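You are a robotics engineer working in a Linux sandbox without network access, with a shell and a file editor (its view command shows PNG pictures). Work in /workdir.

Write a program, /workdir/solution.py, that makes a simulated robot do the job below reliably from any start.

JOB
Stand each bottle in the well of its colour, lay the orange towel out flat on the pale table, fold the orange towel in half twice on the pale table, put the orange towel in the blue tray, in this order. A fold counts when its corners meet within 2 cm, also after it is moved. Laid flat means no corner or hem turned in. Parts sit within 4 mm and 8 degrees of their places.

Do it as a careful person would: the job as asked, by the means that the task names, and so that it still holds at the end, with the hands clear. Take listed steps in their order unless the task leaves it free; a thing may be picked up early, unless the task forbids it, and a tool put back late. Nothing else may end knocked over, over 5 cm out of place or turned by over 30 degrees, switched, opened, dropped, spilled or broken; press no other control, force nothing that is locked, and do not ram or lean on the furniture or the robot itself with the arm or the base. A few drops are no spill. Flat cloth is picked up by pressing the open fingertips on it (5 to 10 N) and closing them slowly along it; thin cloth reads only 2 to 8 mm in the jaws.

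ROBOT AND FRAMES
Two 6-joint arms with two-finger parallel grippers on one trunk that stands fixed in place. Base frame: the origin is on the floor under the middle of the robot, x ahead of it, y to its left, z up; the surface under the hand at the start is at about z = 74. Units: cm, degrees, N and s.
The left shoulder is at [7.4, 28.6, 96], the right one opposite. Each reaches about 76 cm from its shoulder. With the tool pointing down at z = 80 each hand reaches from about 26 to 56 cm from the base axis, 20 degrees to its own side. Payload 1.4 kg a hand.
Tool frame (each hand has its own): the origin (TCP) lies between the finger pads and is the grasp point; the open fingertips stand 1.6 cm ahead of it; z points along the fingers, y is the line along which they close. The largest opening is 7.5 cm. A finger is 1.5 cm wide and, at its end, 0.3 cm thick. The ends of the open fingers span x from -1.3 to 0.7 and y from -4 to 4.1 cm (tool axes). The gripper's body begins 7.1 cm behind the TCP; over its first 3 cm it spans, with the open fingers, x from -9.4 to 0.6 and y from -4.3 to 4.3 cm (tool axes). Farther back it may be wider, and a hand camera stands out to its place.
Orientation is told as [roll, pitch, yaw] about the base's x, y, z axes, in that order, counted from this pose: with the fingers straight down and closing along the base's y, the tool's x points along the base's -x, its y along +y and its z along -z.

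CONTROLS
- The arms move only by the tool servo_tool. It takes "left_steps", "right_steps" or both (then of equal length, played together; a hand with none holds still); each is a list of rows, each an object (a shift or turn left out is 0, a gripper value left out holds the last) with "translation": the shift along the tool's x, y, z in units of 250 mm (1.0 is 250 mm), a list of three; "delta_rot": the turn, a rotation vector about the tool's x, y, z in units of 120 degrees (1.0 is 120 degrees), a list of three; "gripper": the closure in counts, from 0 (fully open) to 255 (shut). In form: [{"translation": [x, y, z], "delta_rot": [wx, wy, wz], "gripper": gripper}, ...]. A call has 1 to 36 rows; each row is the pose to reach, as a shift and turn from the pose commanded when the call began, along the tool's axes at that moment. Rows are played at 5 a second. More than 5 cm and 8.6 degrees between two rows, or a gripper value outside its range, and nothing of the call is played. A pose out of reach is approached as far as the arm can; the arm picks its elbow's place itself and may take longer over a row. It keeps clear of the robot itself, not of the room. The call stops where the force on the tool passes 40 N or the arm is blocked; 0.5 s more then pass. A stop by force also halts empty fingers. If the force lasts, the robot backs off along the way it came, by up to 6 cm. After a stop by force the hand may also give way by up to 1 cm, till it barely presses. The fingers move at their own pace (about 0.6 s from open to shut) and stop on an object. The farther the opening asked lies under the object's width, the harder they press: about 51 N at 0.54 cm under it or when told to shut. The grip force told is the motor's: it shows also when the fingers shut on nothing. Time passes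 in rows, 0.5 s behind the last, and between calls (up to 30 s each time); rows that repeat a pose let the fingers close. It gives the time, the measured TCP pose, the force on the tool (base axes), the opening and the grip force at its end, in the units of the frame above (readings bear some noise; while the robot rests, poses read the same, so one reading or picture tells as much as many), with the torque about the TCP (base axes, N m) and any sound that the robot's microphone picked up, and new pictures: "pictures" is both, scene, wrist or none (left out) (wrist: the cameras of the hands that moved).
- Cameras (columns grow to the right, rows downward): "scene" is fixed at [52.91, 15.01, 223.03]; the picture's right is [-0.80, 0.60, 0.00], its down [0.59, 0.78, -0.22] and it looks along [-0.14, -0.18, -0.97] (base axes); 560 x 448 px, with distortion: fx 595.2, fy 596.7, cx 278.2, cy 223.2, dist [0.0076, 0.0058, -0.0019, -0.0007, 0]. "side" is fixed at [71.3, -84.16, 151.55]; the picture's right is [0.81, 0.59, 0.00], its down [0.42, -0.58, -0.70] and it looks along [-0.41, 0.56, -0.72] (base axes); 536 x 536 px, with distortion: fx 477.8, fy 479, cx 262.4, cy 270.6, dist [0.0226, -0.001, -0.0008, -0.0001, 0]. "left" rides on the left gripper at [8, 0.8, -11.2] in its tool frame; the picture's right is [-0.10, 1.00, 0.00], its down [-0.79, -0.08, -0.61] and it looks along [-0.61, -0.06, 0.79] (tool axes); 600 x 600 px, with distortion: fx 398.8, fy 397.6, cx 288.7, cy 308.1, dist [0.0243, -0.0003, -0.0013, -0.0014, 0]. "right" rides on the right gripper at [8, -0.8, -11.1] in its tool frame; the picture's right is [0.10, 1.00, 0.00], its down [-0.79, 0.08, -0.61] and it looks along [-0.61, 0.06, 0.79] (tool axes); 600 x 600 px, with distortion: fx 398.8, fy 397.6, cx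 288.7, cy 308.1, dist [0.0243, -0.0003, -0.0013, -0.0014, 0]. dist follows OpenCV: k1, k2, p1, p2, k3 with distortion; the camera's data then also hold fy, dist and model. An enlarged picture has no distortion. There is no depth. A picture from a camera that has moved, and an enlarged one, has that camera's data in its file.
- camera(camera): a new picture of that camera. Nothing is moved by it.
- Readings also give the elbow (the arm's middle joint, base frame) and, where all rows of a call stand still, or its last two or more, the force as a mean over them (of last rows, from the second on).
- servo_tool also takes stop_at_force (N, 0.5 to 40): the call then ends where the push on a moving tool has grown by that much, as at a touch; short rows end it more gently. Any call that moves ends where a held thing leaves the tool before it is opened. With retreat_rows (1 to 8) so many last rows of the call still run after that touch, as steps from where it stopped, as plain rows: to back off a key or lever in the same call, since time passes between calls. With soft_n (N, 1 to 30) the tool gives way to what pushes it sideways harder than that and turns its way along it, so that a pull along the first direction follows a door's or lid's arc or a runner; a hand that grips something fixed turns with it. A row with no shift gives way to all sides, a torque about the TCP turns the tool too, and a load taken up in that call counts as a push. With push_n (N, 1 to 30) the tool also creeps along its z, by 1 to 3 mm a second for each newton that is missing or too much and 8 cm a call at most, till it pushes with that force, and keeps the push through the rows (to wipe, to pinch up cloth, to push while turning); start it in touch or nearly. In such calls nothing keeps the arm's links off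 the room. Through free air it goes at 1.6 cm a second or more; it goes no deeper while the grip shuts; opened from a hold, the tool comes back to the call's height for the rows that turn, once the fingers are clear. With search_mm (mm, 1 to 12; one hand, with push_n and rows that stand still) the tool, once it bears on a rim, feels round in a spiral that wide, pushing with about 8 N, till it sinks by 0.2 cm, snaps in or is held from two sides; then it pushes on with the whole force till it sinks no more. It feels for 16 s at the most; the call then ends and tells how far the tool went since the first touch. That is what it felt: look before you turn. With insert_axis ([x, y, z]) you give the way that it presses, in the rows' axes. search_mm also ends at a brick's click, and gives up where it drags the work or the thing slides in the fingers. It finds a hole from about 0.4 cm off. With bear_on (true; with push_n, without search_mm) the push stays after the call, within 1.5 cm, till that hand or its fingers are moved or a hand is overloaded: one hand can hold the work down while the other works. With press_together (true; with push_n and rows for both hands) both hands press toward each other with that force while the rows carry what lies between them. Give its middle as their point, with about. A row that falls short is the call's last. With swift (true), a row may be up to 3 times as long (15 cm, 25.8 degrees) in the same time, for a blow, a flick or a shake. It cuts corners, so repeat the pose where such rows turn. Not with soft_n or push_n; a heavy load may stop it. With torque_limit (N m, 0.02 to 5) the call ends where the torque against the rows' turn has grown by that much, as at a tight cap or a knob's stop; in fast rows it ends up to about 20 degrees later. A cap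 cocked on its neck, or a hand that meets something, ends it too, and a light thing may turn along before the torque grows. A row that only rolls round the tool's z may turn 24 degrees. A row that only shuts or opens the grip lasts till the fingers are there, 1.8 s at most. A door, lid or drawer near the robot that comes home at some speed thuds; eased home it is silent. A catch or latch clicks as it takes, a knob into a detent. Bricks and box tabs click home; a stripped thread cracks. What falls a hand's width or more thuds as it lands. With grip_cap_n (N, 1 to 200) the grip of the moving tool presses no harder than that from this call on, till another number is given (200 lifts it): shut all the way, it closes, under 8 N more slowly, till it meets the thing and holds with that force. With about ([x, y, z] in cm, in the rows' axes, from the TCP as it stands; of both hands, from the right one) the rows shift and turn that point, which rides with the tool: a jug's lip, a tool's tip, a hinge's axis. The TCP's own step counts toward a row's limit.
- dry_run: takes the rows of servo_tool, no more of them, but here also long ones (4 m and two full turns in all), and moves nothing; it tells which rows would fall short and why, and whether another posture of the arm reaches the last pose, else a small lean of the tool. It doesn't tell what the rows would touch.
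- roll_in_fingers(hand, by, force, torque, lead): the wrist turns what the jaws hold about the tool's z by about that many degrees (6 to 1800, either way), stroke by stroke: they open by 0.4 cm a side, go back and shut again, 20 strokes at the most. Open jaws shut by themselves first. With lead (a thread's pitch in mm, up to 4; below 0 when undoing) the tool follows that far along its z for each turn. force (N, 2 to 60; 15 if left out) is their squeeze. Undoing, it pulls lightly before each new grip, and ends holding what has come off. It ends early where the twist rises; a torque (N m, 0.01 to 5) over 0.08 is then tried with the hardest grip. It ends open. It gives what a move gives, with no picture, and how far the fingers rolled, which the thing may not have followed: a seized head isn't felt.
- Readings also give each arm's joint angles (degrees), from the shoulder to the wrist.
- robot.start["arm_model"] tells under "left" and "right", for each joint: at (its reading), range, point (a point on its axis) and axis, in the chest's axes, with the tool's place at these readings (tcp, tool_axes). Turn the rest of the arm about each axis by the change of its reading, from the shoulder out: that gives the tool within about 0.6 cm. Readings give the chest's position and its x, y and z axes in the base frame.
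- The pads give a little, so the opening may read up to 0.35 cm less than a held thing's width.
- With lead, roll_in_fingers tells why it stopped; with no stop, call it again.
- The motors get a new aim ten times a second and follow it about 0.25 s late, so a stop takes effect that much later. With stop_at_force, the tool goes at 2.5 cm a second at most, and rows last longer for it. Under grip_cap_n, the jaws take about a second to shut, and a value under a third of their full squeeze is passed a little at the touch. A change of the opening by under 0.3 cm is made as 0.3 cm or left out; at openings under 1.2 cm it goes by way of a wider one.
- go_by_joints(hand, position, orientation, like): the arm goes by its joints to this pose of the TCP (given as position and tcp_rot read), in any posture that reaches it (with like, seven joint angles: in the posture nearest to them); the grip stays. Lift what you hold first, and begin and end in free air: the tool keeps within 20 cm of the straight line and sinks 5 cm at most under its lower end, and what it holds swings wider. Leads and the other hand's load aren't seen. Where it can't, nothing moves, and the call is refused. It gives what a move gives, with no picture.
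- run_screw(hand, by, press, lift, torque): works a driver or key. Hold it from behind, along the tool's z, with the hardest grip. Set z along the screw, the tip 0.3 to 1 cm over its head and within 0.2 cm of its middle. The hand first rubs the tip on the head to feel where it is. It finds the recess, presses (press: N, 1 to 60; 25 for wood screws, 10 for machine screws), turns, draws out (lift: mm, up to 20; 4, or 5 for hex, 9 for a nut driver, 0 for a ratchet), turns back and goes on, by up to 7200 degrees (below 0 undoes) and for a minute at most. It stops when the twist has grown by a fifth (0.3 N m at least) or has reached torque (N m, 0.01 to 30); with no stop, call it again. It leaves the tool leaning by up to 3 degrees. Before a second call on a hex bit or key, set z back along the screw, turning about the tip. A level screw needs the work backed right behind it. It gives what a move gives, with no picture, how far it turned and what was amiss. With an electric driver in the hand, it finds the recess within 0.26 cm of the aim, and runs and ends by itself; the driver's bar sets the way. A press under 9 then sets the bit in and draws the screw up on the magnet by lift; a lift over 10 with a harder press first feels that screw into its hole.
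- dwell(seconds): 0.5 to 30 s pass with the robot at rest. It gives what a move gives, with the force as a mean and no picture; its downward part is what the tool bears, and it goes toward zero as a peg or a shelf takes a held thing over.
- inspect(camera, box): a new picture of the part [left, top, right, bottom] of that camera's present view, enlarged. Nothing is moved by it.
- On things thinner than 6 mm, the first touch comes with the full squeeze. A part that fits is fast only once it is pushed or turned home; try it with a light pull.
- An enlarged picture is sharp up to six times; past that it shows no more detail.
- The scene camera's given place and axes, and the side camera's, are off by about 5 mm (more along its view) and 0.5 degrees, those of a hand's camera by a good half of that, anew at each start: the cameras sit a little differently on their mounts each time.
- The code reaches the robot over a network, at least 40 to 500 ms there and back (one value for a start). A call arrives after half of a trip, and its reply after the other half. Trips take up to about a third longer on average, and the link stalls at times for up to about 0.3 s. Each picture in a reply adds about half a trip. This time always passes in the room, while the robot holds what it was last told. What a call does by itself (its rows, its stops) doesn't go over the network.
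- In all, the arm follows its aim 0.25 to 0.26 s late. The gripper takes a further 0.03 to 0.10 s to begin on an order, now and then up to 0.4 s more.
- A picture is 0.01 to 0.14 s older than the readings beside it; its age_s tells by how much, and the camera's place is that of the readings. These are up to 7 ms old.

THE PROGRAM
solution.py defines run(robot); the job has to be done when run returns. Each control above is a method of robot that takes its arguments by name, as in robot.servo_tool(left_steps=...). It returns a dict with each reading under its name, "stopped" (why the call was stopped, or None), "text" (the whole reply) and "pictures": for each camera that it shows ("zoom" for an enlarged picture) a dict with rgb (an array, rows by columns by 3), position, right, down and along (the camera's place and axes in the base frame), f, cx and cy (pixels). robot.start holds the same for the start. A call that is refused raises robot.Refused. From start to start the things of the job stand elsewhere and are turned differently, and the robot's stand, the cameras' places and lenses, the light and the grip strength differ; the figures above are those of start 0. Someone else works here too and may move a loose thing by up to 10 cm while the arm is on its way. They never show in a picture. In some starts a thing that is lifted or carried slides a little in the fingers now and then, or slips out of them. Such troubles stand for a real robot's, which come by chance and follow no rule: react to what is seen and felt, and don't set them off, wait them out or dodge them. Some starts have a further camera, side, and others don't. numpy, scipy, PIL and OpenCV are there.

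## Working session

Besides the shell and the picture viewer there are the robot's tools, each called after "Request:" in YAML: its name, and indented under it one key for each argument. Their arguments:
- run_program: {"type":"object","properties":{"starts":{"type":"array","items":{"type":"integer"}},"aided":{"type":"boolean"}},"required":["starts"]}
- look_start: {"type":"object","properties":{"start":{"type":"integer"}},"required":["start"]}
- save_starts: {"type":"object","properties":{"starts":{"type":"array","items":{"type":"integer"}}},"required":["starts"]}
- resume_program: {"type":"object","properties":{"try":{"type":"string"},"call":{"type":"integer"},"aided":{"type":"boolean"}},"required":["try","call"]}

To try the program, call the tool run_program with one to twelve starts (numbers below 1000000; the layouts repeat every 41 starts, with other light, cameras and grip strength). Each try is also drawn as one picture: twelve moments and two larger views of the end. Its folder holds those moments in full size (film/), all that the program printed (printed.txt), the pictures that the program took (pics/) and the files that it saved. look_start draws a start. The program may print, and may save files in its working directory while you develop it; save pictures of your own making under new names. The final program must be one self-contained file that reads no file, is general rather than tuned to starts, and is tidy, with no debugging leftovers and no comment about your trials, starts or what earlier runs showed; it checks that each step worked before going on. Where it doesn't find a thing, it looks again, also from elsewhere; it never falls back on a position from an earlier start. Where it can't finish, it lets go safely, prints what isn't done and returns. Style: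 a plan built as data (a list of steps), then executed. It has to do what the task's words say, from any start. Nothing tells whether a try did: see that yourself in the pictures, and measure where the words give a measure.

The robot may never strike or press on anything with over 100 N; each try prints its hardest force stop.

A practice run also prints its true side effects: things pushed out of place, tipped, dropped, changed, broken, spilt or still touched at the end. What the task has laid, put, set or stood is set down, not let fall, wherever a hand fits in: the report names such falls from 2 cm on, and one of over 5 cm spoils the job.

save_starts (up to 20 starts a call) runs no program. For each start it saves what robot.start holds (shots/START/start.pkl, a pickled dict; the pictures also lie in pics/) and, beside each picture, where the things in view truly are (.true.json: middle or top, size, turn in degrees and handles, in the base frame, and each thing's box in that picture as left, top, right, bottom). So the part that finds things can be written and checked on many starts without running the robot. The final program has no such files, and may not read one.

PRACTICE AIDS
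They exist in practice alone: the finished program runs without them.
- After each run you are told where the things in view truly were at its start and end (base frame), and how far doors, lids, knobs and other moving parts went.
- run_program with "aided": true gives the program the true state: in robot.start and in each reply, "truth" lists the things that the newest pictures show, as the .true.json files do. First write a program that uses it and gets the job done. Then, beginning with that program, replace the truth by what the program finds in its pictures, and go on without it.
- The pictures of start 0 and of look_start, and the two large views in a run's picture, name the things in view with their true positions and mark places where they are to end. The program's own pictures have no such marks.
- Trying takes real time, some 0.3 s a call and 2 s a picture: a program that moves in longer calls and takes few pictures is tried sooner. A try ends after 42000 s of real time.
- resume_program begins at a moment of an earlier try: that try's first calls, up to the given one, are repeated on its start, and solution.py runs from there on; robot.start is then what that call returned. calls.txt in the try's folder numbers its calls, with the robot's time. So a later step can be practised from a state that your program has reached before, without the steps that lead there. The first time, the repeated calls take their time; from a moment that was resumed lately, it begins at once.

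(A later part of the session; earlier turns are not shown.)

```bash
cd /workdir; sed -n 430,730p src/p8_towel.py; cat src/p9_job.py
```

```text
# ---------------------------------------------------------------- folding and putting away

WHOLE_LENGTH, WHOLE_WIDTH = (43.5, 46.2), (27.8, 31.6)
HALF_LENGTH, HALF_WIDTH = (20.2, 23.8), (12.5, 16.5)

# The hands rise from the near edge and fall to 2 cm short of their goal, through places (ahead,
# height, share of the splay). There the crease should lie at depths from the far edge. The goal is
# the mirror image of the hold, less short at the left and right end, and aside to the left.
Fold = namedtuple("Fold", "grip rise fall depths short aside gain")
# Lifting the whole towel's edge high draws its far end into reach. Its upper half is laid a little
# to the left, since the second fold will need less cloth for the inner layer than for the outer.
FIRST_FOLD = Fold(SINGLE, [(5, 6, -1), (6, 27, -0.4), (12, 17, 0)],
                  [(-7, 14.5, 0.3), (-2.7, 10, 0.7), (0, 3.3, 1)], (23.15, 22.85), (1.7, 1.0), 1.0, 1.8)
SECOND_FOLD = Fold(DOUBLE, [(6, 6, -1), (10, 8.5, -0.4)],
                   [(-8, 10.5, 0), (-3, 8.5, 0.6), (0, 4.5, 1)], (15.5, 15.5), (0.3, 0.0), 0.0, 0.0)


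def plan_slide(rig, obstacles, now, goal, spots):
    """The cost and the hands' ways for sliding the towel by two spots on it."""
    twist = wrapped(bearing(goal.R[:, 0]) - bearing(now.R[:, 0]))
    yaw, lean, later = combinations(range(-180, 180, 15), *[range(-30, 31, 15)] * 2)[..., None]
    shares = np.linspace(0, 1, 7)
    frames = Pose(now.p + np.minimum(2 * shares[:, None], 1) * (goal.p - now.p),
                  turn("z", shares * twist) @ now.R)
    R = attitude(yaw + shares * twist, lean + shares * (later - lean))
    ways = {hand: tip_pose(frames.p + frames.R @ at_height(spot, 2 * LAYER), R)
            for hand, spot in zip(HANDS, spots)}
    return best_pair(ways, {
        hand: (np.hypot(lean, later)[:, 0] / 30) ** 2
        + awkwardness(rig, hand, way, obstacles, 6.0).max(1)
        + awkwardness(rig, hand, aloft(chosen(way, np.s_[:, 0])), obstacles, 6.0)
        for hand, way in ways.items()})


def slide_towel(rig, room, now, twists, places, holds):
    """Press open fingers on the towel and slide it, with the first of these choices that will do."""
    obstacles = room.obstacles()
    lane = plan_lane(obstacles)[1]
    for twist, ahead, spots in itertools.product(twists, places, holds):
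        goal = Pose(placed(lane, [ahead, 0, 0]), lane.R @ turn("z", twist))
        cost, ways = plan_slide(rig, obstacles, now, goal, spots)
        dbg("slide", spots, twist, cost, {h: (yaw_of(w.R)[[0, -1]], w.R[[0, -1], 2, 0]) for h, w in ways.items()})  #dbg
        if np.isfinite(cost):
            break
    else:
        raise Trouble("the towel cannot be slid from where it lies")
    hover(rig, {hand: chosen(way, 0) for hand, way in ways.items()}, obstacles, 6.0)
    rig.travel({hand: [chosen(way, 0)] for hand, way in ways.items()}, speed=8, loaded=True)
    rig.travel({hand: [chosen(way, k) for k in (0, 0, 0, *range(len(way.p)))]
                for hand, way in ways.items()}, speed=5, push_n=2)
    rig.move({hand: [shifted(arm.aim, 2.5 * UP)] for hand, arm in rig.arms.items()})


def turn_towel(rig, room):
    """Slide the halved towel round, so that its hems lie to the right."""
    sheet = fit_sheet(room.towel)
    facing = bearing(sheet.pose.R[:, 0]) - 90 * (sheet.sides[0] < sheet.sides[1])
    slide_towel(rig, room, frame(sheet.pose.p, facing), (-92, -80), (18.5, 15.5),
                [((-7.5, aside), (7.5, -aside)) for aside in (10.5, 7.5)])
    survey_towel(rig, room, 2 * LAYER)


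def take_middle(rig, room, end):
    """Pinch up both ends of the flat towel's middle line; gives the hands' yaws and that line.

    The jaws close a little askew, which sets the far half off to the left: the second fold will
    need less cloth for its inner layer than for its outer one.
    """
    sheet = fit_sheet(room.towel)
    if norm((placed(sheet.pose, [0, 12.6, 0]) - shoulder("left"))[:2]) > 50:
        slide_towel(rig, room, sheet.pose, [0], [16], [((-back, 10.5), (-back, -10.5)) for back in (13, 9)])
        survey_towel(rig, room)
    corners, opening = fit_sheet(room.towel).corners, OPENING
    ends = corners[[3, 2]] + 22.6 * unit(corners[:2] - corners[[3, 2]])
    line, width = edge_between(*ends), norm(ends[0] - ends[1])
    way = bearing(line.R[:, 0]) - SKEW
    pinches = {hand: Pinch(placed(line, [0, side * (width / 2 - 2), LAYER]) + opening / 2 * heading(way),
                           way, opening, 0, 0) for hand, side in HANDS.items()}
    cost, poses = plan_pinches(rig, pinches, room.obstacles(), 0.5,
                               dict.fromkeys(HANDS, joined(end, inverted(line))))
    dbg("take middle", cost, line.p, {h: (yaw_of(p.R).round(), p.R[:, 2]) for h, p in poses.items()})  #dbg
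    if np.isinf(cost):
        raise Trouble("the towel's middle is out of reach")
    hover(rig, poses, room.obstacles(), opening)
    for hand, point in zip(HANDS, ends):
        confirm_towel(rig, room, hand, point + 1.4 * UP)
        descend(rig, hand, shifted(poses[hand], UP), 0.15)
    pinned = pinch_cloth(rig, pinches, {hand: shifted(arm.aim, -UP) for hand, arm in rig.arms.items()}, True)
    dbg("pinned", {h: local(line, p) for h, p in pinned.items()}); dbg_hold(rig, True)  #dbg
    return {hand: yaw_to_cloth(pinches[hand], poses[hand]) for hand in HANDS}, line


OPENING, SKEW, LEAN = 5.0, 11.0, (67, 45)


def halve_towel(rig, room):
    """Lift the towel by its middle till the halves hang together, and draw them back to the robot.

    The hands lean so far that the bend under them makes up for the bend at the table.
    """
    obstacles = room.obstacles()
    lane = plan_lane(obstacles)[1]
    yaws, line = take_middle(rig, room, Pose(placed(lane, [10, 0, 2]), lane.R @ turn("y", -30)))
    over, span, room.laid = partial(station, yaws), hand_span(rig) + 0.4, "folded"
    carry(rig, [over(line, 0, 12, span, 0, 20), over(line, 0, 23.5, span, 0, 30, 20),
                over(lane, 39, 23, span, 0, 30, LEAN)], obstacles, 9, speed=12, rest=4)
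    dbg_side(rig)  #dbg
    for speed, path in ((6, [(37, 21.8, LEAN), (24, 15.3, LEAN)]), (12, [(16, 7, 40), (10, 2, 25)])):
        carry(rig, [over(lane, ahead, height, span, 0, 30, lean) for ahead, height, lean in path],
              obstacles, 9, speed=speed)
        dbg_side(rig)  #dbg
    let_go(rig, dict.fromkeys(HANDS, -lane.R[:, 0]), obstacles)
    survey_towel(rig, room, 2 * LAYER)


def fold_towel(rig, room, fold):
    """Lay the near edge on the far one."""
    sheet, obstacles, grip = fit_sheet(room.towel), room.obstacles(), fold.grip
    near, width = edge_between(*sheet.corners[:2]), max(sheet.sides[0], sheet.sides[2] - 0.5)
    yaws, holds = take_edge(rig, room, sheet.corners[:2], grip,
                            Pose(placed(near, [22, 0, 0]), near.R), grip.splay)
    over, span, thick = partial(station, yaws), taut_span(width, holds, grip), grip.layers * LAYER

    def ending(short):
        return edge_between(*(
            placed(far, holds[hand] * [-1, 1, 0] + [-by, fold.aside + side * width / 2, 0])
            for (hand, side), by in zip(HANDS.items(), short)))

    def arc(line, path):
        return [over(line, ahead, height, span, share * grip.splay, 25) for ahead, height, share in path]

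    carry(rig, arc(near, fold.rise), obstacles, speed=12)
    far = find_far_edge(glance(rig, near, thick), near, sheet.sides[2] + 0.3)
    dbg("far edge", local(near, far.p), bearing(far.R[:, 0]) - bearing(near.R[:, 0]), holds)  #dbg
    dbg_side(rig)  #dbg
    carry(rig, arc(ending(np.add(fold.short, 2)), fold.fall), obstacles, speed=10)
    # The crease rolls on by half of the way that the hands go.
    behind = find_crease(glance(rig, near, 2 * thick), far, width, fold.depths)
    end = ending(fold.short - np.clip(fold.gain * behind, -2, 3))
    carry(rig, [over(end, 0, 0.8 + 2 * thick, min(span, hand_span(rig)), grip.splay, 25)],
          obstacles, speed=5)
    dbg_hold(rig)  #dbg
    let_go(rig, {hand: far.R @ heading(side * grip.splay) for hand, side in HANDS.items()},
           obstacles, (2.2, 3.3))
    room.packet_facing = 0.0
    survey_towel(rig, room, 2 * thick)


def has_size(room, across, ahead, ragged=2.4):
    """Whether the towel is a neat rectangle whose sides are within these bounds."""
    sheet = fit_sheet(room.towel)
    least, most = np.transpose(2 * [across, ahead])
    return sheet.ragged < ragged and np.all((least < sheet.sides) & (sheet.sides < most))


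def is_turned(room):
    return has_size(room, HALF_LENGTH, WHOLE_WIDTH)


def is_halved(room):
    return has_size(room, WHOLE_WIDTH, HALF_LENGTH) or is_turned(room)


def is_quartered(room, ragged=2.4):
    return has_size(room, HALF_LENGTH, HALF_WIDTH, ragged) or has_size(room, HALF_WIDTH, HALF_LENGTH, ragged)


def is_stowed(room):
    inside = np.all(abs(local(room.tray, room.towel.points))[:, :2] < TRAY_SIZE[:2] / 2)
    return inside and is_quartered(room, 4)


def tray_walls(tray):
    length, width, height = TRAY_SIZE
    return [slab(shifted(tray, tray.R @ [x * length / 2, y * width / 2, 0]),
                 np.array([abs(y) * length, abs(x) * width, height]) + 0.2)
            for x, y in ((1, 0), (-1, 0), (0, 1), (0, -1))]


def sloping(hand, yaw, line, place, tilt):
    """A station for a hand whose fingers, one above the other, lean along a line by tilt."""
    return {hand: Pose(placed(line, place), line.R @ attitude(yaw, 0, -np.sign(yaw) * tilt))}, 12


def take_spine(rig, room, spine):
    """Nip the folded towel's second crease like a book's spine; gives the hand's yaw to it.

    A deeper bite would take in more of the upper half than of the lower, and drag it askew.
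    """
    hand, obstacles, widths = "left", room.obstacles(), np.r_[np.arange(6.5, 1.2, -0.5), 0]
    pinch = Pinch(placed(spine, [2.0, -3, 5.8]), bearing(spine.R[:, 0]), widths[0], 56.0)
    later = Pose(placed(spine, [3, 6, 5]), spine.R @ turn("yz", [36, -55]))
    cost, poses = plan_pinches(rig, {hand: pinch}, obstacles, 4, {hand: joined(later, inverted(spine))})
    dbg("spine", cost, yaw_of(poses[hand].R), poses[hand].R[:, 2])  #dbg
    if np.isinf(cost):
        raise Trouble("the folded towel is out of reach")
    hover(rig, poses, obstacles, pinch.opening)
    confirm_towel(rig, room, hand, spine.p + 3.5 * UP)
    descend(rig, hand, poses[hand], 0.2)
    aim = rig.arms[hand].aim
    rig.move({hand: [closed_to(pinch, aim, max(width, 1)) for width in widths]}, opening=widths)
    check_hold(rig, [hand])
    dbg_hold(rig)  #dbg
    return yaw_to_cloth(pinch, aim)


def to_upper_finger(R):
    return R[..., 1] * np.sign(R[..., 2:, 1])


def plan_scoop(rig, obstacles, hems, lifter):
    """The cost, the yaw and the poses before and after the right hand's way under the hems."""
    yaw, tilt = combinations((90, -90), (60, 64, 68, 72))
    R = hems.R @ attitude(yaw, 0, -np.sign(yaw) * tilt)
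    way = [tip_pose(placed(hems, [depth, 1.6, 0.9]) + FULL_OPENING / 2 * to_upper_finger(R), R)
           for depth in (-2.0, 3.8)]
    cost = ((tilt - 75) / 6) ** 2 + sum(
        awkwardness(rig, "right", poses, obstacles + [PLATE_BERTH], FULL_OPENING, lifter)
        for poses in (aloft(way[0]), *way))
    return cost.min(), yaw[cost.argmin()], [chosen(poses, cost.argmin()) for poses in way]


def take_hems(rig, room):
    """Clamp all layers of the folded towel flat at its hems; gives the yaw and the hems' frame.

    The left hand turns the towel by its spine and lifts that, so that a finger can get underneath.
    """
    sheet, obstacles = fit_sheet(room.towel), room.obstacles()
    edges = [edge_between(sheet.corners[k - 1], sheet.corners[k]) for k in range(4)]
    k = np.argmax([edge.R[:, 0] @ heading(room.packet_facing) for edge in edges])
    nip = take_spine(rig, room, edges[k])

    def turned(edge, twist):
        return Pose(sheet.pose.p + turn("z", twist) @ (edge.p - sheet.pose.p), turn("z", twist) @ edge.R)

    def lifting(twist, height):
        return sloping("left", nip, turned(edges[k], twist), [1.4 + height ** 2 / 45, -3, height], 20)

    cost, yaw, way, twist = min(
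        ((*plan_scoop(rig, obstacles, turned(edges[k - 3], twist), tip_pose(*lifting(twist, 3.5)[0]["left"])),
          twist) for twist in np.arange(-30, -91, -10) - bearing(edges[k].R[:, 0])),
        key=lambda plan: plan[0] + abs(plan[3]) / 100)
    dbg("scoop", cost, yaw, twist, way[0].R[:, 2])  #dbg
    if np.isinf(cost):
        raise Trouble("the folded towel's hems are out of reach")
    room.packet_facing += twist
    carry(rig, [lifting(share * twist, 2.6) for share in (0, 0.33, 0.67, 1)] + [lifting(twist, 8.5)],
          obstacles, speed=5)
    hover(rig, {"right": way[0]}, obstacles, FULL_OPENING)
    descend(rig, "right", way[0], 0.25)
    if PICS: rig.hand_view("right")  #dbg
    under = shifted(rig.arms["right"].aim, way[1].p - way[0].p)
    rig.go("right", under, speed=6)
    if PICS: rig.hand_view("right")  #dbg
    carry(rig, [lifting(twist, 3.5)], obstacles, speed=6)
    widths = np.r_[np.arange(7.0, 1.2, -0.6), 0]
    rig.move({"right": [shifted(under, (max(width, 1.6) - FULL_OPENING) / 2 * to_upper_finger(under.R))
                        for width in widths]}, opening=widths)
    dbg_hold(rig, True)  #dbg
    rig.set_jaws(["left"], [1.5, 2.5, 3.5, 4.5])
    raise_hands(rig, obstacles, ["left"])
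    make_way(rig, "left", obstacles)
    check_hold(rig, ["right"])
    return yaw, turned(edges[k - 3], twist)


def put_in_tray(rig, room):
    """Carry the folded towel hanging from its hems, and lay it along the tray toward the robot."""
    yaw, hems = take_hems(rig, room)

    def along(line, *places):
        return [sloping("right", yaw, line, [ahead, 1.6, height], tilt) for ahead, height, tilt in places]

    carry(rig, along(hems, (5, 8, 50), (10, 16, 28), (15, 28, 10)), room.obstacles(), speed=10)
    dbg_hold(rig, True)  #dbg
    for _ in range(3):
        tray = room.tray
        carry(rig, along(tray, (8, 28, 15)), room.obstacles(), speed=12)
        survey_tray(rig, room)
        if norm(room.tray.p - tray.p) < 2:
            break
    obstacles, room.packet_facing = room.obstacles(but=["tray"]) + tray_walls(room.tray), -90
    carry(rig, along(room.tray, (8, 19.5, 20), (2.5, 14, 35)), obstacles, speed=6)
    dbg_side(rig, 18)  #dbg
    carry(rig, along(room.tray, (-3, 8, 45), (-7, 2.2, 50)), obstacles, speed=7)
    dbg_hold(rig, True)  #dbg
    aim = rig.arms["right"].aim
    opened = shifted(aim, 1.9 * to_upper_finger(aim.R))
    rig.move({"right": [opened]}, speed=3, opening=[2, 3, 4, 5], loaded=True)
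    rig.go("right", shifted(opened, -5.5 * aim.R[:, 2]), speed=8)
    survey_towel(rig, room, 4 * LAYER)


# ---------------------------------------------------------------- the job

# act makes one attempt and looks at its outcome, done judges that outcome, recover makes ready for
# another attempt after a mishap, and needs is the step whose outcome this one builds on.
Step = namedtuple("Step", "name act done recover attempts needs")


def recover_bottles(rig, room):
    if not holds_bottle(rig, room):
        room.held = None
        rig.set_jaws(HANDS, 3.9, grip_cap_n=200)
    survey_bench(rig, room)
    if room.held:
        park_bottle(rig, room)


def recover_towel(rig, room):
    """Lay down whatever cloth the hands still hold, and look at it afresh."""
    hands = holding(rig)
    if hands:
        lane, arms = plan_lane(room.obstacles())[1], rig.arms
        tips = np.array([arms[hand].tip for hand in hands])
        for hand in set(HANDS) - set(hands):
            rig.set_jaws([hand], 5.0)
            raise_hands(rig, room.obstacles(), [hand])
        drop = tips[:, 2].max() - TABLE_Z - 3.5
        with contextlib.suppress(Trouble):
            if drop > 20 and len(hands) == 1:
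                make_way(rig, opposite(hands[0]), room.obstacles())
            way = placed(lane, [30, 0, 0]) - tips.mean(0) if drop > 20 else 0
            carry(rig, [({hand: Pose(at_height(tip + way * along, tip[2] - drop * down), arms[hand].aim.R)
                          for hand, tip in zip(hands, tips)}, 40) for along, down in ((0.7, 0.3), (1, 1))],
                  room.obstacles(but=["tray"]), speed=12)
    rig.set_jaws(HANDS, 5.0)
    survey_towel(rig, room)


def build_plan():
    """The steps of the job, in their order."""
    ready = Step("calibrate the arms and the cameras", calibrate, lambda room: room.calibrated,
                 lambda rig, room: raise_hands(rig, []), 3, None)
    bench = Step("find the bottles' holder", survey_bench, lambda room: room.holder,
                 recover_bottles, 3, ready)
    bottles = Step("stand each bottle in its well", seat_next_bottle, all_seated,
                   recover_bottles, 30, bench)
    found = Step("find the towel and the tray", survey_towel, lambda room: room.towel and room.tray,
                 recover_towel, 3, bottles)
    roomy = Step("make room for the towel", make_room, lambda room: room.tray and spare_room(room) > 3.6,
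                 recover_towel, 2, found)
    flat = Step("lay the towel out flat", flatten_towel, lies_flat, recover_towel, 30, found)
    halved = Step("fold the towel in half", halve_towel, is_halved, recover_towel, 8, flat)
    turned = Step("turn the halved towel", turn_towel, is_turned, recover_towel, 10, halved)
    quartered = Step("fold the towel in half again", partial(fold_towel, fold=SECOND_FOLD), is_quartered,
                     recover_towel, 8, turned)
    stowed = Step("put the towel in the tray", put_in_tray, is_stowed, recover_towel, 8, quartered)
    tidy = Step("put the tray back", lambda rig, room: push_tray(rig, room, -room.tray_shift),
                lambda room: abs(room.tray_shift) < 2, recover_towel, 3, None)
    return [ready, bench, bottles, found, roomy, flat, halved, turned, quartered, stowed, tidy]


def carry_out(rig, room, step):
    """Attempt a step until it is done, making good the steps that it builds on if need be."""
    while not step.done(room):
        if room.tries[step.name] >= step.attempts or step.needs and not carry_out(rig, room, step.needs):
            return False
        room.tries[step.name] += 1
        dbg("STEP", step.name, room.tries[step.name]); dbg_cap()  #dbg
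        for action in (step.act, step.recover, step.recover, step.recover):
            try:
                action(rig, room)
                break
            except Trouble as trouble:
                print(f"{step.name}: {trouble}")
                dbg("TROUBLE", trouble)  #dbg
    return True


def run(robot):
    rig, room, undone = Rig(robot), Room(), []
    for step in build_plan():
        if step.needs in undone or not carry_out(rig, room, step):
            undone.append(step)
    print("Not done: " + "; ".join(step.name for step in undone) if undone else "The job is done.")
```

```bash
cd /workdir; cat > dev/z1.py <<'E'
import sys,os; sys.path.insert(0,'/workdir/dev')
import sol, numpy as np
from sol import *
_ps=sol.plan_scoop
def ps(rig,obstacles,hems,lifter):
    yaw, tilt = combinations((90, -90), (60, 64, 68, 72))
    R = hems.R @ attitude(yaw, 0, -np.sign(yaw) * tilt)
    way = [tip_pose(placed(hems, [depth, 1.6, 0.9]) + FULL_OPENING / 2 * to_upper_finger(R), R) for depth in (-2.0, 3.8)]
    print('hems',hems.p.round(1),bearing(hems.R[:,0]).round(),'lifter',lifter.p.round(1),lifter.R[:,2].round(2),lifter.R[:,0].round(2))
    for n,P in (('aloft',aloft(way[0])),('w0',way[0]),('w1',way[1])):
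        print('  ',n,'slack',rig.arms['right'].slack(P).round(),'cl',clearance('right',P,obstacles+[PLATE_BERTH],7.5).round(1),'oth',clearance('right',P,[],7.5,lifter).round(1))
    return _ps(rig,obstacles,hems,lifter)
sol.plan_scoop=ps
exec(open('/workdir/dev/w1.py').read())
E
python3 dev/build.py tt; ONLY=put python3 dev/z1.py 0
```

```text
2684 lines
hems [ 44.2 -18.8  74. ] 60.0 lifter [42.9 -8.6 79. ] [ 0.3  -0.17 -0.94] [0.5  0.87 0.  ]
   aloft slack [-12. -10.  -8.  -4.  35.  31.  28.  24.] cl [11.2 10.8 10.4 10.1  9.9  9.5  9.1  8.7] oth [-2.3 -2.2 -2.  -1.8 -1.4 -1.2 -1.1 -0.9]
   w0 slack [-12. -10.  -8.  -4.  35.  31.  28.  24.] cl [ 3.9  3.5  3.1  2.4  0.7  0.6  0.  -0.6] oth [-4.4 -3.8 -3.2 -2.6 -0.5 -0.3 -0.1  0.1]
   w1 slack [-2.  0.  3.  6. 41. 37. 34. 31.] cl [4.5 3.9 3.4 2.8 4.5 3.9 3.1 2.2] oth [-9.6 -9.  -8.3 -7.7 -3.  -2.7 -2.3 -1.9]
hems [ 42.6 -17.7  74. ] 50.0 lifter [43.1 -7.4 79. ] [ 0.26 -0.22 -0.94] [0.64 0.77 0.  ]
   aloft slack [ 5.  7.  9.  8. 34. 30. 28. 25.] cl [10.6 10.2  9.3  7.5 10.4  9.8  8.9  8.1] oth [-2.3 -2.2 -2.  -1.8 -1.4 -1.2 -1.1 -0.9]
   w0 slack [  5.   5.  -6. -17.  31.  29.  22.  12.] cl [ 2.4  0.8 -0.8 -2.2  1.   0.5 -0.1 -0.7] oth [-4.4 -3.8 -3.2 -2.6 -0.5 -0.3 -0.1  0.1]
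   w1 slack [11. 12.  3. -7. 39. 31. 22. 13.] cl [4.5 3.8 2.5 1.5 3.8 3.3 2.8 2.3] oth [-9.6 -9.  -8.3 -7.7 -3.  -2.7 -2.3 -1.9]
hems [ 41.2 -16.3  74. ] 40.0 lifter [43.5 -6.2 79. ] [ 0.22 -0.26 -0.94] [0.77 0.64 0.  ]
   aloft slack [13. 10.  6.  3. 23. 20. 17. 14.] cl [9.4 8.9 7.8 6.6 9.6 8.7 7.8 6.9] oth [-2.3 -2.2 -2.  -1.8 -1.4 -1.2 -1.1 -0.9]
   w0 slack [  4.  -8. -20. -31.  21.  11.   0. -10.] cl [ 0.3 -1.4 -3.1 -4.9  2.7  2.3  1.5  0.3] oth [-4.4 -3.8 -3.2 -3.4 -0.5 -0.3 -0.1  0.1]
   w1 slack [ 17.   7.  -3. -13.  28.  18.   9.  -0.] cl [ 3.5  1.9  0.6 -0.4  4.3  3.9  3.4  2.8] oth [-9.6 -9.  -8.3 -7.7 -3.  -2.7 -2.3 -1.9]
hems [ 40.1 -14.7  74. ] 30.0 lifter [44.1 -5.2 79. ] [ 0.17 -0.3  -0.94] [0.87 0.5  0.  ]
   aloft slack [14. 11.  7.  4. 16. 13.  9.  7.] cl [8.7 8.  6.8 5.6 9.1 8.2 7.2 6.2] oth [-2.3 -2.2 -2.  -1.8 -1.4 -1.2 -1.1 -0.9]
   w0 slack [  4.  -8. -20. -31.   8.  -4. -15. -26.] cl [-0.3 -1.9 -3.5 -5.1  1.6 -0.1 -1.8 -3.1] oth [-4.4 -3.8 -3.2 -3.6 -0.5 -0.3 -0.3 -1.6]
   w1 slack [ 18.   8.  -2. -12.  20.  10.   0.  -9.] cl [ 2.7  1.1 -0.3 -1.3  4.5  3.9  3.   2. ] oth [-9.6 -9.  -8.3 -7.7 -3.  -2.7 -2.3 -1.9]
hems [ 39.3 -13.   74. ] 20.0 lifter [44.9 -4.3 79. ] [ 0.12 -0.32 -0.94] [0.94 0.34 0.  ]
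   aloft slack [20. 16. 13. 10. 14. 10.  7.  4.] cl [8.7 7.6 6.3 5.1 9.1 8.1 7.1 6.1] oth [-2.3 -2.2 -2.  -1.8 -1.4 -1.2 -1.1 -0.9]
   w0 slack [ 14.   3.  -8. -18.   3.  -9. -20. -31.] cl [-0.1 -1.7 -3.2 -4.8  0.2 -1.5 -3.3 -5.1] oth [-4.4 -3.8 -3.2 -3.3 -0.5 -0.3 -1.8 -3.6]
   w1 slack [ 24.  14.   5.  -5.  17.   7.  -2. -12.] cl [ 2.8  1.2 -0.3 -1.4  4.2  2.6  1.2  0.2] oth [-9.6 -9.  -8.3 -7.7 -3.  -2.7 -2.3 -1.9]
hems [ 38.8 -11.1  74. ] 10.0 lifter [45.8 -3.5 79. ] [ 0.06 -0.34 -0.94] [0.98 0.17 0.  ]
   aloft slack [29. 26. 23. 20. 13. 13. 10.  7.] cl [8.7 7.5 6.2 5.  9.4 8.1 6.8 5.5] oth [-2.3 -2.2 -2.  -1.8 -1.4 -1.2 -1.1 -0.9]
   w0 slack [ 27.  20.  11.   0.  10.  -1. -12. -23.] cl [ 0.5 -0.9 -2.6 -4.2  0.2 -1.5 -3.2 -4.8] oth [-4.4 -3.8 -3.2 -2.7 -0.5 -0.3 -1.7 -3.3]
   w1 slack [34. 25. 16.  7. 17. 11.  1. -9.] cl [ 3.5  1.9  0.4 -0.8  3.5  1.9  0.4 -0.7] oth [-9.6 -9.  -8.3 -7.7 -3.  -2.7 -2.3 -1.9]
hems [38.6 -9.2 74. ] 0.0 lifter [46.8 -2.9 79. ] [ 0.   -0.34 -0.94] [1. 0. 0.]
   aloft slack [41. 37. 34. 31. -0.  1.  4.  7.] cl [9.  7.7 6.4 5.2 9.  7.7 6.4 5.2] oth [-2.3 -2.2 -2.  -1.8 -1.4 -1.2 -1.1 -0.9]
   w0 slack [39. 37. 33. 24. -0.  1.  4. -4.] cl [ 1.1  0.2 -1.3 -3.1  1.  -0.7 -2.3 -4. ] oth [-4.4 -3.8 -3.2 -2.6 -0.5 -0.3 -0.8 -2.5]
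   w1 slack [46. 40. 31. 22.  6.  8. 10.  2.] cl [ 4.5  3.3  1.8  0.5  3.7  2.1  0.6 -0.7] oth [-9.6 -9.  -8.3 -7.7 -3.  -2.7 -2.3 -1.9]
0 0 gap 4.0 [ 23.8 -11. ] 4.0 [('put', "the folded towel's hems are out of reach")] 11s sim 0s cpu
```

```bash
cd /workdir; cat > /tmp/e.py <<'E'
import sys; sys.path.insert(0,'/workdir/dev')
from ed import *
sub('p7_cloth','def plan_pinches(rig, pinches, obstacles, freedom, then=None, yaws=(90, -90)):','def plan_pinches(rig, pinches, obstacles, freedom, then=None, yaws=(90, -90), leans=range(-36, 43, 6)):')
sub('p7_cloth','yaws, range(-36, 43, 6))\n    poses','yaws, leans)\n    poses')
fn('p8_towel','take_spine','''def take_spine(rig, room, spine):
    """Nip the folded towel's second crease like a book's spine; gives the tool's axes in its frame.

    A deeper bite would take in more of the upper half than of the lower, and drag it askew.
    The left hand leans away from the hems, to leave room there for the right one.
    """
    hand, obstacles, widths = "left", room.obstacles(), np.r_[np.arange(6.5, 1.2, -0.5), 0]
    pinch = Pinch(placed(spine, [2.0, -3, 5.8]), bearing(spine.R[:, 0]), widths[0], 56.0)
    cost, poses = plan_pinches(rig, {hand: pinch}, obstacles, 4, None, [-90], (24, 30, 36))
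    dbg("spine", cost, yaw_of(poses[hand].R), poses[hand].R[:, 2])  #dbg
    if np.isinf(cost):
        raise Trouble("the folded towel is out of reach")
    hover(rig, poses, obstacles, pinch.opening)
    confirm_towel(rig, room, hand, spine.p + 3.5 * UP)
    descend(rig, hand, poses[hand], 0.2)
    aim = rig.arms[hand].aim
    rig.move({hand: [closed_to(pinch, aim, max(width, 1)) for width in widths]}, opening=widths)
    check_hold(rig, [hand])
    dbg_hold(rig)  #dbg
    return spine.R.T @ aim.R
''')
sub('p8_towel','''        return sloping("left", nip, turned(edges[k], twist), [1.4 + height ** 2 / 45, -3, height], 20)
''','''        spine = turned(edges[k], twist)
        return {"left": joined(spine, Pose(np.r_[1.4 + height ** 2 / 45, -3, height], turn("y", 36) @ nip))}, 12
''')
E
python3 /tmp/e.py; python3 dev/build.py tt; ONLY=put python3 dev/z1.py 0 | cut -c1-220 | grep -v aloft; V=1 ONLY=put python3 dev/w1.py 0 | cut -c1-200; ONLY=put dev/w.sh
```

```text
2685 lines
hems [ 44.2 -18.8  74. ] 60.0 lifter [43.2 -8.  78.8] [ 0.07 -0.51 -0.86] [ 0.58  0.72 -0.38]
   w0 slack [-12. -10.  -8.  -4.  35.  31.  28.  24.] cl [ 3.9  3.5  3.1  2.4  0.7  0.6  0.  -0.6] oth [-0.2  0.4  1.   1.6  2.8  3.   3.3  2.8]
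   w1 slack [-2.  0.  3.  6. 41. 37. 34. 31.] cl [4.5 3.9 3.4 2.8 4.5 3.9 3.1 2.2] oth [-5.5 -4.9 -4.3 -3.6 -0.3 -0.2 -0.   0.2]
hems [ 42.6 -17.7  74. ] 50.0 lifter [43.5 -6.9 78.8] [-0.02 -0.51 -0.86] [ 0.69  0.61 -0.38]
   w0 slack [  5.   5.  -6. -17.  31.  29.  22.  12.] cl [ 2.4  0.8 -0.8 -2.2  1.   0.5 -0.1 -0.7] oth [-0.2  0.4  0.7 -0.7  2.8  3.   3.3  2.8]
   w1 slack [11. 12.  3. -7. 39. 31. 22. 13.] cl [4.5 3.8 2.5 1.5 3.8 3.3 2.8 2.3] oth [-5.5 -4.9 -4.3 -3.6 -0.3 -0.2 -0.   0.2]
hems [ 41.2 -16.3  74. ] 40.0 lifter [44.  -5.9 78.8] [-0.11 -0.5  -0.86] [ 0.79  0.48 -0.38]
   w0 slack [  4.  -8. -20. -31.  21.  11.   0. -10.] cl [ 0.3 -1.4 -3.1 -4.9  2.7  2.3  1.5  0.3] oth [-0.2  0.1 -1.6 -3.4  2.8  3.   3.   1.8]
   w1 slack [ 17.   7.  -3. -13.  28.  18.   9.  -0.] cl [ 3.5  1.9  0.6 -0.4  4.3  3.9  3.4  2.8] oth [-5.5 -4.9 -4.3 -3.6 -0.3 -0.2 -0.   0.2]
hems [ 40.1 -14.7  74. ] 30.0 lifter [44.7 -4.9 78.8] [-0.2  -0.47 -0.86] [ 0.86  0.34 -0.38]
   w0 slack [  4.  -8. -20. -31.   8.  -4. -15. -26.] cl [-0.3 -1.9 -3.5 -5.1  1.6 -0.1 -1.8 -3.1] oth [-0.2 -0.4 -2.  -3.6  2.8  1.4 -0.3 -1.6]
   w1 slack [ 18.   8.  -2. -12.  20.  10.   0.  -9.] cl [ 2.7  1.1 -0.3 -1.3  4.5  3.9  3.   2. ] oth [-5.5 -4.9 -4.3 -3.6 -0.3 -0.2 -0.   0.2]
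hems [ 39.3 -13.   74. ] 20.0 lifter [45.5 -4.1 78.8] [-0.28 -0.43 -0.86] [ 0.91  0.18 -0.38]
   w0 slack [ 14.   3.  -8. -18.   3.  -9. -20. -31.] cl [-0.1 -1.7 -3.2 -4.8  0.2 -1.5 -3.3 -5.1] oth [-0.2 -0.2 -1.7 -3.3  1.7 -0.  -1.8 -3.6]
   w1 slack [ 24.  14.   5.  -5.  17.   7.  -2. -12.] cl [ 2.8  1.2 -0.3 -1.4  4.2  2.6  1.2  0.2] oth [-5.5 -4.9 -4.3 -3.6 -0.3 -0.2 -0.   0.2]
hems [ 38.8 -11.1  74. ] 10.0 lifter [46.4 -3.5 78.8] [-0.35 -0.38 -0.86] [ 0.92  0.02 -0.38]
   w0 slack [ 27.  20.  11.   0.  10.  -1. -12. -23.] cl [ 0.5 -0.9 -2.6 -4.2  0.2 -1.5 -3.2 -4.8] oth [-0.2  0.4 -1.1 -2.7  1.7 -0.  -1.7 -3.3]
   w1 slack [34. 25. 16.  7. 17. 11.  1. -9.] cl [ 3.5  1.9  0.4 -0.8  3.5  1.9  0.4 -0.7] oth [-5.5 -4.9 -4.3 -3.6 -0.3 -0.2 -0.   0.2]
hems [38.6 -9.2 74. ] 0.0 lifter [47.5 -3.  78.8] [-0.41 -0.31 -0.86] [ 0.91 -0.14 -0.38]
   w0 slack [39. 37. 33. 24. -0.  1.  4. -4.] cl [ 1.1  0.2 -1.3 -3.1  1.  -0.7 -2.3 -4. ] oth [-0.2  0.4  0.2 -1.6  2.5  0.8 -0.8 -2.5]
   w1 slack [46. 40. 31. 22.  6.  8. 10.  2.] cl [ 4.5  3.3  1.8  0.5  3.7  2.1  0.6 -0.7] oth [-5.5 -4.9 -4.3 -3.6 -0.3 -0.2 -0.   0.2]
0 0 gap 4.0 [ 23.8 -11. ] 4.0 [('put', "the folded towel's hems are out of reach")] 11s sim 1s cpu
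spine 0.9216 -93.89622382413995 [ 0.81 -0.28 -0.51]
scoop inf 90.0 -39.000000000000014 [ 0.43  0.75 -0.5 ]
0 0 gap 4.0 [ 23.8 -11. ] 4.0 [('put', "the folded towel's hems are out of reach")] 11s sim 1s cpu
0 0 gap 4.0 [ 23.8 -11. ] 4.0 [('put', "the folded towel's hems are out of reach")] 11s sim 1s cpu
3 0 gap 4.1 [ 23.8 -16.5] -4.0 [('put', "the folded towel's hems are out of reach")] 11s sim 1s cpu
5 6 gap 4.6 [ 23. -15.] 0.0 [('put', "the folded towel's hems are out of reach")] 12s sim 1s cpu
13 0 gap 4.7 [ 23.8 -12. ] -4.0 [('put', "the folded towel's hems are out of reach")] 12s sim 0s cpu
14 6 gap 4.7 [ 23. -13.] 0.0 [('put', "the folded towel's hems are out of reach")] 11s sim 1s cpu
  !! right [ 41.2  -20.68  75.91] [ -9.26  59.72 145.49 -87.7   46.14 -70.27] slack 0.3 clear -0.3
  !! right [ 41.2  -20.68  75.91] [ -9.26  59.72 145.49 -87.7   46.14 -70.27] slack 0.3 clear -0.3
20 6 gap 4.9 [ 23.  -16.5] 0.0 [] 55s sim 2s cpu
29 7.5 gap 5.1 [ 23.8 -14.5] 4.0 [('put', "the folded towel's hems are out of reach")] 13s sim 1s cpu
```

```bash
cd /workdir; cat > /tmp/e.py <<'E'
import sys; sys.path.insert(0,'/workdir/dev')
from ed import *
sub('p8_towel','''    def turned(edge, twist):
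        return Pose(sheet.pose.p + turn("z", twist) @ (edge.p - sheet.pose.p), turn("z", twist) @ edge.R)
''','''    def turned(edge, twist):
        centre = sheet.pose.p + min(abs(twist) / 10, 3) * edges[k].R[:, 1]
        return Pose(centre + turn("z", twist) @ (edge.p - sheet.pose.p), turn("z", twist) @ edge.R)
''')
sub('p8_towel','[depth, 1.6, 0.9]','[depth, 0.6, 0.9]')
sub('p8_towel','[ahead, 1.6, height]','[ahead, 0.6, height]')
E
python3 /tmp/e.py; python3 dev/build.py tt; V=1 ONLY=put python3 dev/w1.py 0 | cut -c1-200; ONLY=put dev/w.sh
```

```text
2686 lines
spine 0.9216 -93.89622382413995 [ 0.81 -0.28 -0.51]
scoop 5.800814989468418 -90.0 -49.000000000000014 [ 0.6   0.71 -0.37]
  carry [('l', array([ 44.43, -13.06,  76.6 ]), array([0., 0., 0.]))] 0.2656670060130561
  carry [('l', array([43.31, -9.84, 76.6 ]), array([0., 0., 0.]))] 0.05704683450171196
  carry [('l', array([42.7, -6.6, 76.6]), array([0., 0., 0.]))] 0.04137147772640313
  carry [('l', array([42.86, -4.76, 76.6 ]), array([0., 0., 0.]))] 0.03891092063594799
  carry [('l', array([43.97, -5.7 , 82.5 ]), array([0., 0., 0.]))] 0.017763631248624175
  carry [('l', array([42.95, -4.84, 77.5 ]), array([-15.,  -0.,  -0.]))] 1.7989019454012534
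  carry [('r', array([ 44.89, -10.51,  82.  ]), array([0., 0., 0.]))] 0.25800520022522233
  carry [('r', array([48.1 , -6.68, 90.  ]), array([0., 0., 0.]))] 0.37249312335034884
  carry [('r', array([ 51.31,  -2.85, 102.  ]), array([ 15., -15.,   0.]))] 3.282341759449727
  carry [('r', array([ 39.83, -42.22, 102.  ]), array([0., 0., 0.]))] 1.1591795186007026
  carry [('r', array([ 39.83, -42.22,  93.5 ]), array([0., 0., 0.]))] 0.08927405017720952
  carry [('r', array([ 34.77, -44.37,  88.  ]), array([0., 0., 0.]))] 0.11933330982236262
  carry [('r', array([ 29.7 , -46.52,  82.  ]), array([0., 0., 0.]))] 0.40857545674727846
  carry [('r', array([ 26.02, -48.08,  76.2 ]), array([ 0., 30.,  0.]))] 7.7848847946859
0 0 gap 4.0 [ 23.8 -11. ] 4.0 [] 52s sim 1s cpu
```

```bash
cd /workdir; cat > dev/z2.py <<'E'
import sys,time,os; sys.path.insert(0,'/workdir/dev');os.chdir('/tmp')
from b1 import *
for s in range(30):
    room=true_room(s);room.bottles={c:room.over_well(c,-WELL_DEPTH) for c in COLOURS};F=Fake(s);rig=Rig(F)
    tray=room.tray=frame(room.tray.p,(bearing(room.tray.R[:,0])+90)%180-90)
    ob=room.obstacles(but=["tray"]) + tray_walls(room.tray)+[PLATE_BERTH]
    res=[]
    for rev,sh,tw in ((0,0,0),(0,2.5,0),(0,2.5,-10),(0,2.5,10),(180,0,0)):
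        line=frame(tray.p,bearing(tray.R[:,0])+rev+tw);best=0
        for tilt in range(15,71,5):
            P=tip_pose(*sloping('right',-90,line,[-7+sh,0.6,2.4],tilt)[0]['right'])
            Q=tip_pose(*sloping('right',-90,line,[-11+sh,0.6,5.4],tilt-15)[0]['right'])
            if np.isfinite(awkwardness(rig,'right',stacked([P,Q]),ob,3.5)).all(): best=tilt
        res.append(best)
    print(s,tray.p[:2].round(),bearing(tray.R[:,0]).round(),res)
E
python3 dev/z2.py
```

```text
0 [ 33. -46.] 23.0 [15, 20, 25, 20, 0]
1 [ 42. -52.] 9.0 [50, 60, 55, 65, 0]
2 [ 39. -49.] -18.0 [40, 45, 45, 45, 15]
3 [ 48. -54.] -26.0 [50, 65, 55, 65, 0]
4 [ 40. -53.] -22.0 [40, 45, 50, 45, 0]
5 [ 41. -42.] 6.0 [45, 50, 50, 60, 20]
6 [ 46. -40.] -20.0 [50, 55, 55, 55, 0]
7 [ 38. -49.] 1.0 [40, 45, 40, 45, 20]
8 [ 39. -42.] 17.0 [40, 50, 45, 50, 25]
9 [ 37. -58.] 25.0 [30, 40, 45, 40, 0]
10 [ 44. -54.] 11.0 [50, 65, 55, 65, 0]
11 [ 48. -51.] 12.0 [50, 65, 55, 65, 0]
12 [ 37. -44.] -21.0 [25, 40, 40, 40, 20]
13 [ 39. -45.] -6.0 [40, 45, 45, 45, 20]
14 [ 37. -40.] -5.0 [30, 40, 40, 40, 25]
15 [ 34. -48.] 2.0 [20, 35, 25, 30, 30]
16 [ 44. -52.] -4.0 [50, 60, 55, 60, 0]
17 [ 36. -46.] -16.0 [20, 35, 35, 40, 20]
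18 [ 41. -54.] -9.0 [40, 50, 50, 50, 0]
19 [ 43. -42.] -17.0 [50, 50, 50, 55, 0]
20 [ 40. -42.] 0.0 [40, 45, 45, 50, 20]
21 [ 36. -44.] 12.0 [30, 40, 35, 35, 30]
22 [ 45. -52.] -20.0 [50, 55, 55, 55, 0]
23 [ 38. -57.] -19.0 [30, 40, 40, 40, 0]
24 [ 44. -46.] 1.0 [50, 60, 55, 65, 0]
25 [ 41. -45.] -13.0 [40, 50, 50, 50, 15]
26 [ 34. -46.] -19.0 [0, 20, 15, 20, 25]
27 [ 37. -36.] -24.0 [25, 35, 30, 35, 25]
28 [ 36. -43.] 8.0 [25, 40, 35, 35, 30]
29 [ 37. -39.] 6.0 [35, 40, 40, 45, 25]
```

```bash
cd /workdir; cat > /tmp/e.py <<'E'
import sys; sys.path.insert(0,'/workdir/dev')
from ed import *
sub('p8_towel','turn("y", 36) @ nip))}, 12','turn("y", 36) @ nip))}, 7')
fn('p8_towel','put_in_tray','''def plan_lay(rig, obstacles, tray, yaw):
    """How far along the tray the towel is laid, and how far the right hand can lean at the end."""
    ahead, tilt = combinations((0, 1.2, 2.4), range(10, 61, 5))
    cost = ahead - tilt / 3 + sum(awkwardness(rig, "right", tip_pose(
        placed(tray, [-back, 0.6, height]) + np.outer(ahead, tray.R[:, 0]),
        tray.R @ attitude(yaw, 0, -np.sign(yaw) * (tilt - less))), obstacles + [PLATE_BERTH], 3.6) / 4
        for back, height, less in ((7, 2.4, 0), (11, 5.4, 15)))
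    dbg("lay", ahead[cost.argmin()], tilt[cost.argmin()], cost.min())  #dbg
    return shifted(tray, ahead[cost.argmin()] * tray.R[:, 0]), tilt[cost.argmin()]


def put_in_tray(rig, room):
    """Carry the folded towel hanging from its hems, and lay it along the tray toward the robot."""
    yaw, hems = take_hems(rig, room)

    def along(line, *places):
        return [sloping("right", yaw, line, [ahead, 0.6, height], tilt) for ahead, height, tilt in places]

    carry(rig, along(hems, (5, 8, 50), (10, 16, 28), (15, 28, 10)), room.obstacles(), speed=10)
    dbg_hold(rig, True)  #dbg
    for _ in range(3):
        tray = room.tray
        carry(rig, along(tray, (8, 28, 15)), room.obstacles(), speed=12)
        survey_tray(rig, room)
        if norm(room.tray.p - tray.p) < 2:
            break
    obstacles, room.packet_facing = room.obstacles(but=["tray"]) + tray_walls(room.tray), -90
    line, tilt = plan_lay(rig, obstacles, room.tray, yaw)
    carry(rig, along(line, (8, 19.5, 20), (2.5, 14, 35)), obstacles, speed=6)
    dbg_side(rig, 18)  #dbg
    carry(rig, along(line, (-3, 8, min(tilt + 15, 45)), (-7, 2.2, tilt)), obstacles, speed=7)
    dbg_hold(rig, True)  #dbg
    aim = rig.arms["right"].aim
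    rig.move({"right": [shifted(aim, tilt / 55 * to_upper_finger(aim.R))]}, speed=3, opening=[2, 3, 3.8],
             loaded=True)
    rig.move({"right": [tip_pose(*along(line, (-11, 5.4, tilt - 15))[0][0]["right"])]}, speed=8)
    survey_towel(rig, room, 4 * LAYER)
''')
E
python3 /tmp/e.py; python3 dev/build.py tt; V=1 ONLY=put python3 dev/w1.py 0 | tail -6| cut -c1-200; ONLY=put dev/w.sh; cat src/tt.py src/all.py src/res.py src/t29.py| cut -c1-250; cat src/dbg.py; cat dev/mkres.py
```

```text
2698 lines
lay 1.2 20.0 -4.038074572389436
  carry [('r', array([ 40.93, -41.75,  93.5 ]), array([0., 0., 0.]))] 0.08238260161705332
  carry [('r', array([ 35.87, -43.9 ,  88.  ]), array([0., 0., 0.]))] 0.12464282987180722
  carry [('r', array([ 30.81, -46.05,  82.  ]), array([0., 0., 0.]))] 0.02828342578737123
  carry [('r', array([ 27.13, -47.61,  76.2 ]), array([-0., 15.,  0.]))] 1.6389776791013406
0 0 gap 4.0 [ 23.8 -11. ] 4.0 [] 53s sim 1s cpu
PICS=True;CAP=300
def all_seated(room): return True
CAP=800

import base64
def resumed_rig(robot):
    cal=pickle.loads(base64.b64decode('gASVJQMAAAAAAAB9lCiMBmVycm9yc5R9lCiMBGxlZnSUjBZudW1weS5fY29yZS5tdWx0aWFycmF5lIwMX3JlY29uc3RydWN0lJOUjAVudW1weZSMB25kYXJyYXmUk5RLAIWUQwFilIeUUpQoSwFLEIWUaAeMBWR0eXBllJOUjAJmOJSJiIeUUpQoSwOMATyUTk5OSv////9K/////0s
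    start=dict(robot.dwell(seconds=0.5));start['pictures']={}
    for c in ('left','right','scene'):
        o=robot.camera(camera=c);start['pictures'][c]=o['pictures'][c];_take_truth(o)
    class Proxy:
        def __getattr__(self,k): return start if k=='start' else getattr(robot,k)
    rig=Rig(Proxy());_S['n']=4
    for h,a in rig.arms.items(): a.errors=cal['errors'][h]
    rig.scene.pose=Pose(*cal['scene']);rig.balance=cal['balance'];save_cal(rig)
    return rig
PICS=True
def run(robot):
    rig=resumed_rig(robot);room=Room()
    survey_bench(rig,room);survey_towel(rig,room)
    halve_towel(rig,room);dbg_side(rig)

# ---- development only
import pickle, traceback, sys, time
np.set_printoptions(precision=2, suppress=True, linewidth=220)
_LOG = open('log.txt', 'w', buffering=1)
_S = dict(n=0, t=0, truth={}, views=0, last=None)
def _f(x): return round(float(x), 2) if isinstance(x, (float, np.floating)) else x
def dbg(*a): print('[%d %.0fs]' % (_S['n'], _S['t']), *map(_f, a), file=_LOG)
def dbg_move(rig, hand, goal, reply, options):
    arm = rig.arms[hand]
    dbg('   mv', hand[0], 'tip', arm.tip, 'err', arm.read.p - goal.p, norm(turn_vector(goal.R.T @ arm.read.R)), 'F', arm.force, 'w', arm.opening, options or '', reply['stopped'] or '',
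        [l for l in reply['text'].split('\n') if not l.startswith(('left_', 'right_', 'chest', 'time', 'left joints', 'right joints', 'stopped in'))] or '')
def dbg_view(rig, view, name):
    _S['views'] += 1
    view.id = _S['n']
    with open('views.pkl', 'ab') as f:
        pickle.dump(dict(n=_S['n'], name=name, jpg=cv2.imencode('.jpg', view.rgb, [1, 97, cv2.IMWRITE_JPEG_SAMPLING_FACTOR, cv2.IMWRITE_JPEG_SAMPLING_FACTOR_444])[1], K=view.K, pose=tuple(view.pose), balance=view.balance, truth=dict(_S['truth']),
                         tools={h: tuple(a.pose) for h, a in rig.arms.items()}, openings={h: a.opening for h, a in rig.arms.items()}), f)
def dbg_img(name, rgb): cv2.imwrite('d%03d_%s.jpg' % (_S['n'], name), np.ascontiguousarray(rgb[..., ::-1]))
def truth(name): return _S['truth'].get(name)
def _take_truth(reply):
    for t in reply.get('truth') or []: _S['truth'][t['name']] = t
_call = Rig.call
def _logged(self, control, **k):
    _S['n'] += 1
    reply = _call(self, control, **k)
    _S['t'] = reply.get('time', _S['t']); _S['last'] = reply
    _take_truth(reply)
    return reply
Rig.call = _logged
def save_cal(rig):
    pickle.dump(dict(errors={h: a.errors for h, a in rig.arms.items()}, scene=tuple(rig.scene.pose), balance=rig.balance), open('cal.pkl', 'wb'))
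def dbg_bottle(view, mask, pose, room):
    im = view.rgb.copy(); im[morph(mask, cv2.MORPH_GRADIENT, 1) & mask] = (0, 255, 255)
    cv2.polylines(im, [cv2.convexHull(np.round(view.pixel(placed(pose, BOTTLE))).astype(np.int32))], True, (255, 0, 255), 1)
    for w in WELLS: cv2.polylines(im, [np.round(np.clip(view.pixel(placed(room.holder.pose, w + circle(2.125))), -9000, 9000)).astype(np.int32)], True, (0, 0, 0), 1)
    dbg_img('b', im)

def _true_towel():
    t = truth('orange towel')
    if not t: return ''
    c = np.array(t['own_corners'])
    return ('TRUE', c.ravel(), 'top', t['top_z'], 'open', t['lies_open'], 'gaps03,12,01,23', np.array([norm((c[a] - c[b])[:2]) for a, b in ((0, 3), (1, 2), (0, 1), (2, 3))]))
def dbg_towel(room):
    s = fit_sheet(room.towel)
    dbg('TOWEL area', area_within(room.towel.points), 'at', s.pose.p[:2], bearing(s.pose.R[:, 0]), 'sides', s.sides, 'ragged', s.ragged, 'flaws', [round(c.flaw, 1).item() for c in find_corners(room.towel)])
    dbg('     ', *_true_towel())
PICS = False
def dbg_side(rig, r=24):
    if not PICS or _S.get('side') is False: return
    try:
        if 'side' not in _S: _S['side'] = rig.call('camera', camera='side')['pictures']['side']
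        p = np.mean([rig.arms[h].tip for h in holding(rig) or HANDS], axis=0); p[2] = (p[2] + 74) / 2
        v = View.of(_S['side']); px = v.pixel(p + circle(r)); c = px.mean(0); s = max(np.ptp(px, axis=0).max() / 2, 45)
        c = np.clip(c, s, np.array(v.rgb.shape[1::-1]) - s)
        dbg_img('side', rig.call('inspect', camera='side', box=[int(c[0] - s), int(c[1] - s), int(c[0] + s), int(c[1] + s)])['pictures']['zoom']['rgb'])
        dbg('     ', *_true_towel())
    except Trouble: _S['side'] = False
def dbg_hold(rig, side=False):
    if not PICS: return
    for h in holding(rig): rig.hand_view(h)
    if side: dbg_side(rig, 18)
    else: dbg('     ', *_true_towel())
CAP = 900
class Capped(Exception): pass
def dbg_cap():
    if _S['t'] > CAP: raise Capped
_run, _calibrate = run, calibrate
def calibrate(rig, room): _calibrate(rig, room); save_cal(rig)
def run(robot):
    _take_truth(robot.start)
    try: _run(robot)
    except Capped: print('capped')
def dbg_lowest(view, mask, ray):
    im = view.rgb.copy(); im[morph(mask, cv2.MORPH_GRADIENT, 1) & mask] = (0, 255, 255)
    cv2.circle(im, tuple(int(v) for v in view.pixel(view.pose.p + 20 * ray)), 9, (255, 0, 255), 2)
    dbg_img('low', im[::-1, ::-1])
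import sys,pickle,base64
b=base64.b64encode(open(f'/workdir/runs/{sys.argv[1]}/cal.pkl','rb').read()).decode()
open('/workdir/src/res.py','w').write(f'''
import base64
def resumed_rig(robot):
    cal=pickle.loads(base64.b64decode({b!r}))
    start=dict(robot.dwell(seconds=0.5));start['pictures']={{}}
    for c in ('left','right','scene'):
        o=robot.camera(camera=c);start['pictures'][c]=o['pictures'][c];_take_truth(o)
    class Proxy:
        def __getattr__(self,k): return start if k=='start' else getattr(robot,k)
    rig=Rig(Proxy());_S['n']=4
    for h,a in rig.arms.items(): a.errors=cal['errors'][h]
    rig.scene.pose=Pose(*cal['scene']);rig.balance=cal['balance'];save_cal(rig)
    return rig
''')
```

```bash
cd /workdir; cat > /tmp/e.py <<'E'
import sys; sys.path.insert(0,'/workdir/dev')
from ed import *
sub('p8_towel','-np.sign(yaw) * tilt))}, 12','-np.sign(yaw) * tilt))}, 8')
E
python3 /tmp/e.py; python3 dev/build.py tt; python3 dev/w1.py 0 7 26 | cut -c1-200; cp -r src src_bak061
```

```text
2698 lines
0 0 gap 4.0 [ 23.8 -11. ] 4.0 [] 540s sim 13s cpu
7 0 gap 5.7 [ 23. -11.] 0.0 [] 569s sim 12s cpu
26 3 gap 4.6 [ 23. -13.] 0.0 [] 576s sim 11s cpu
```

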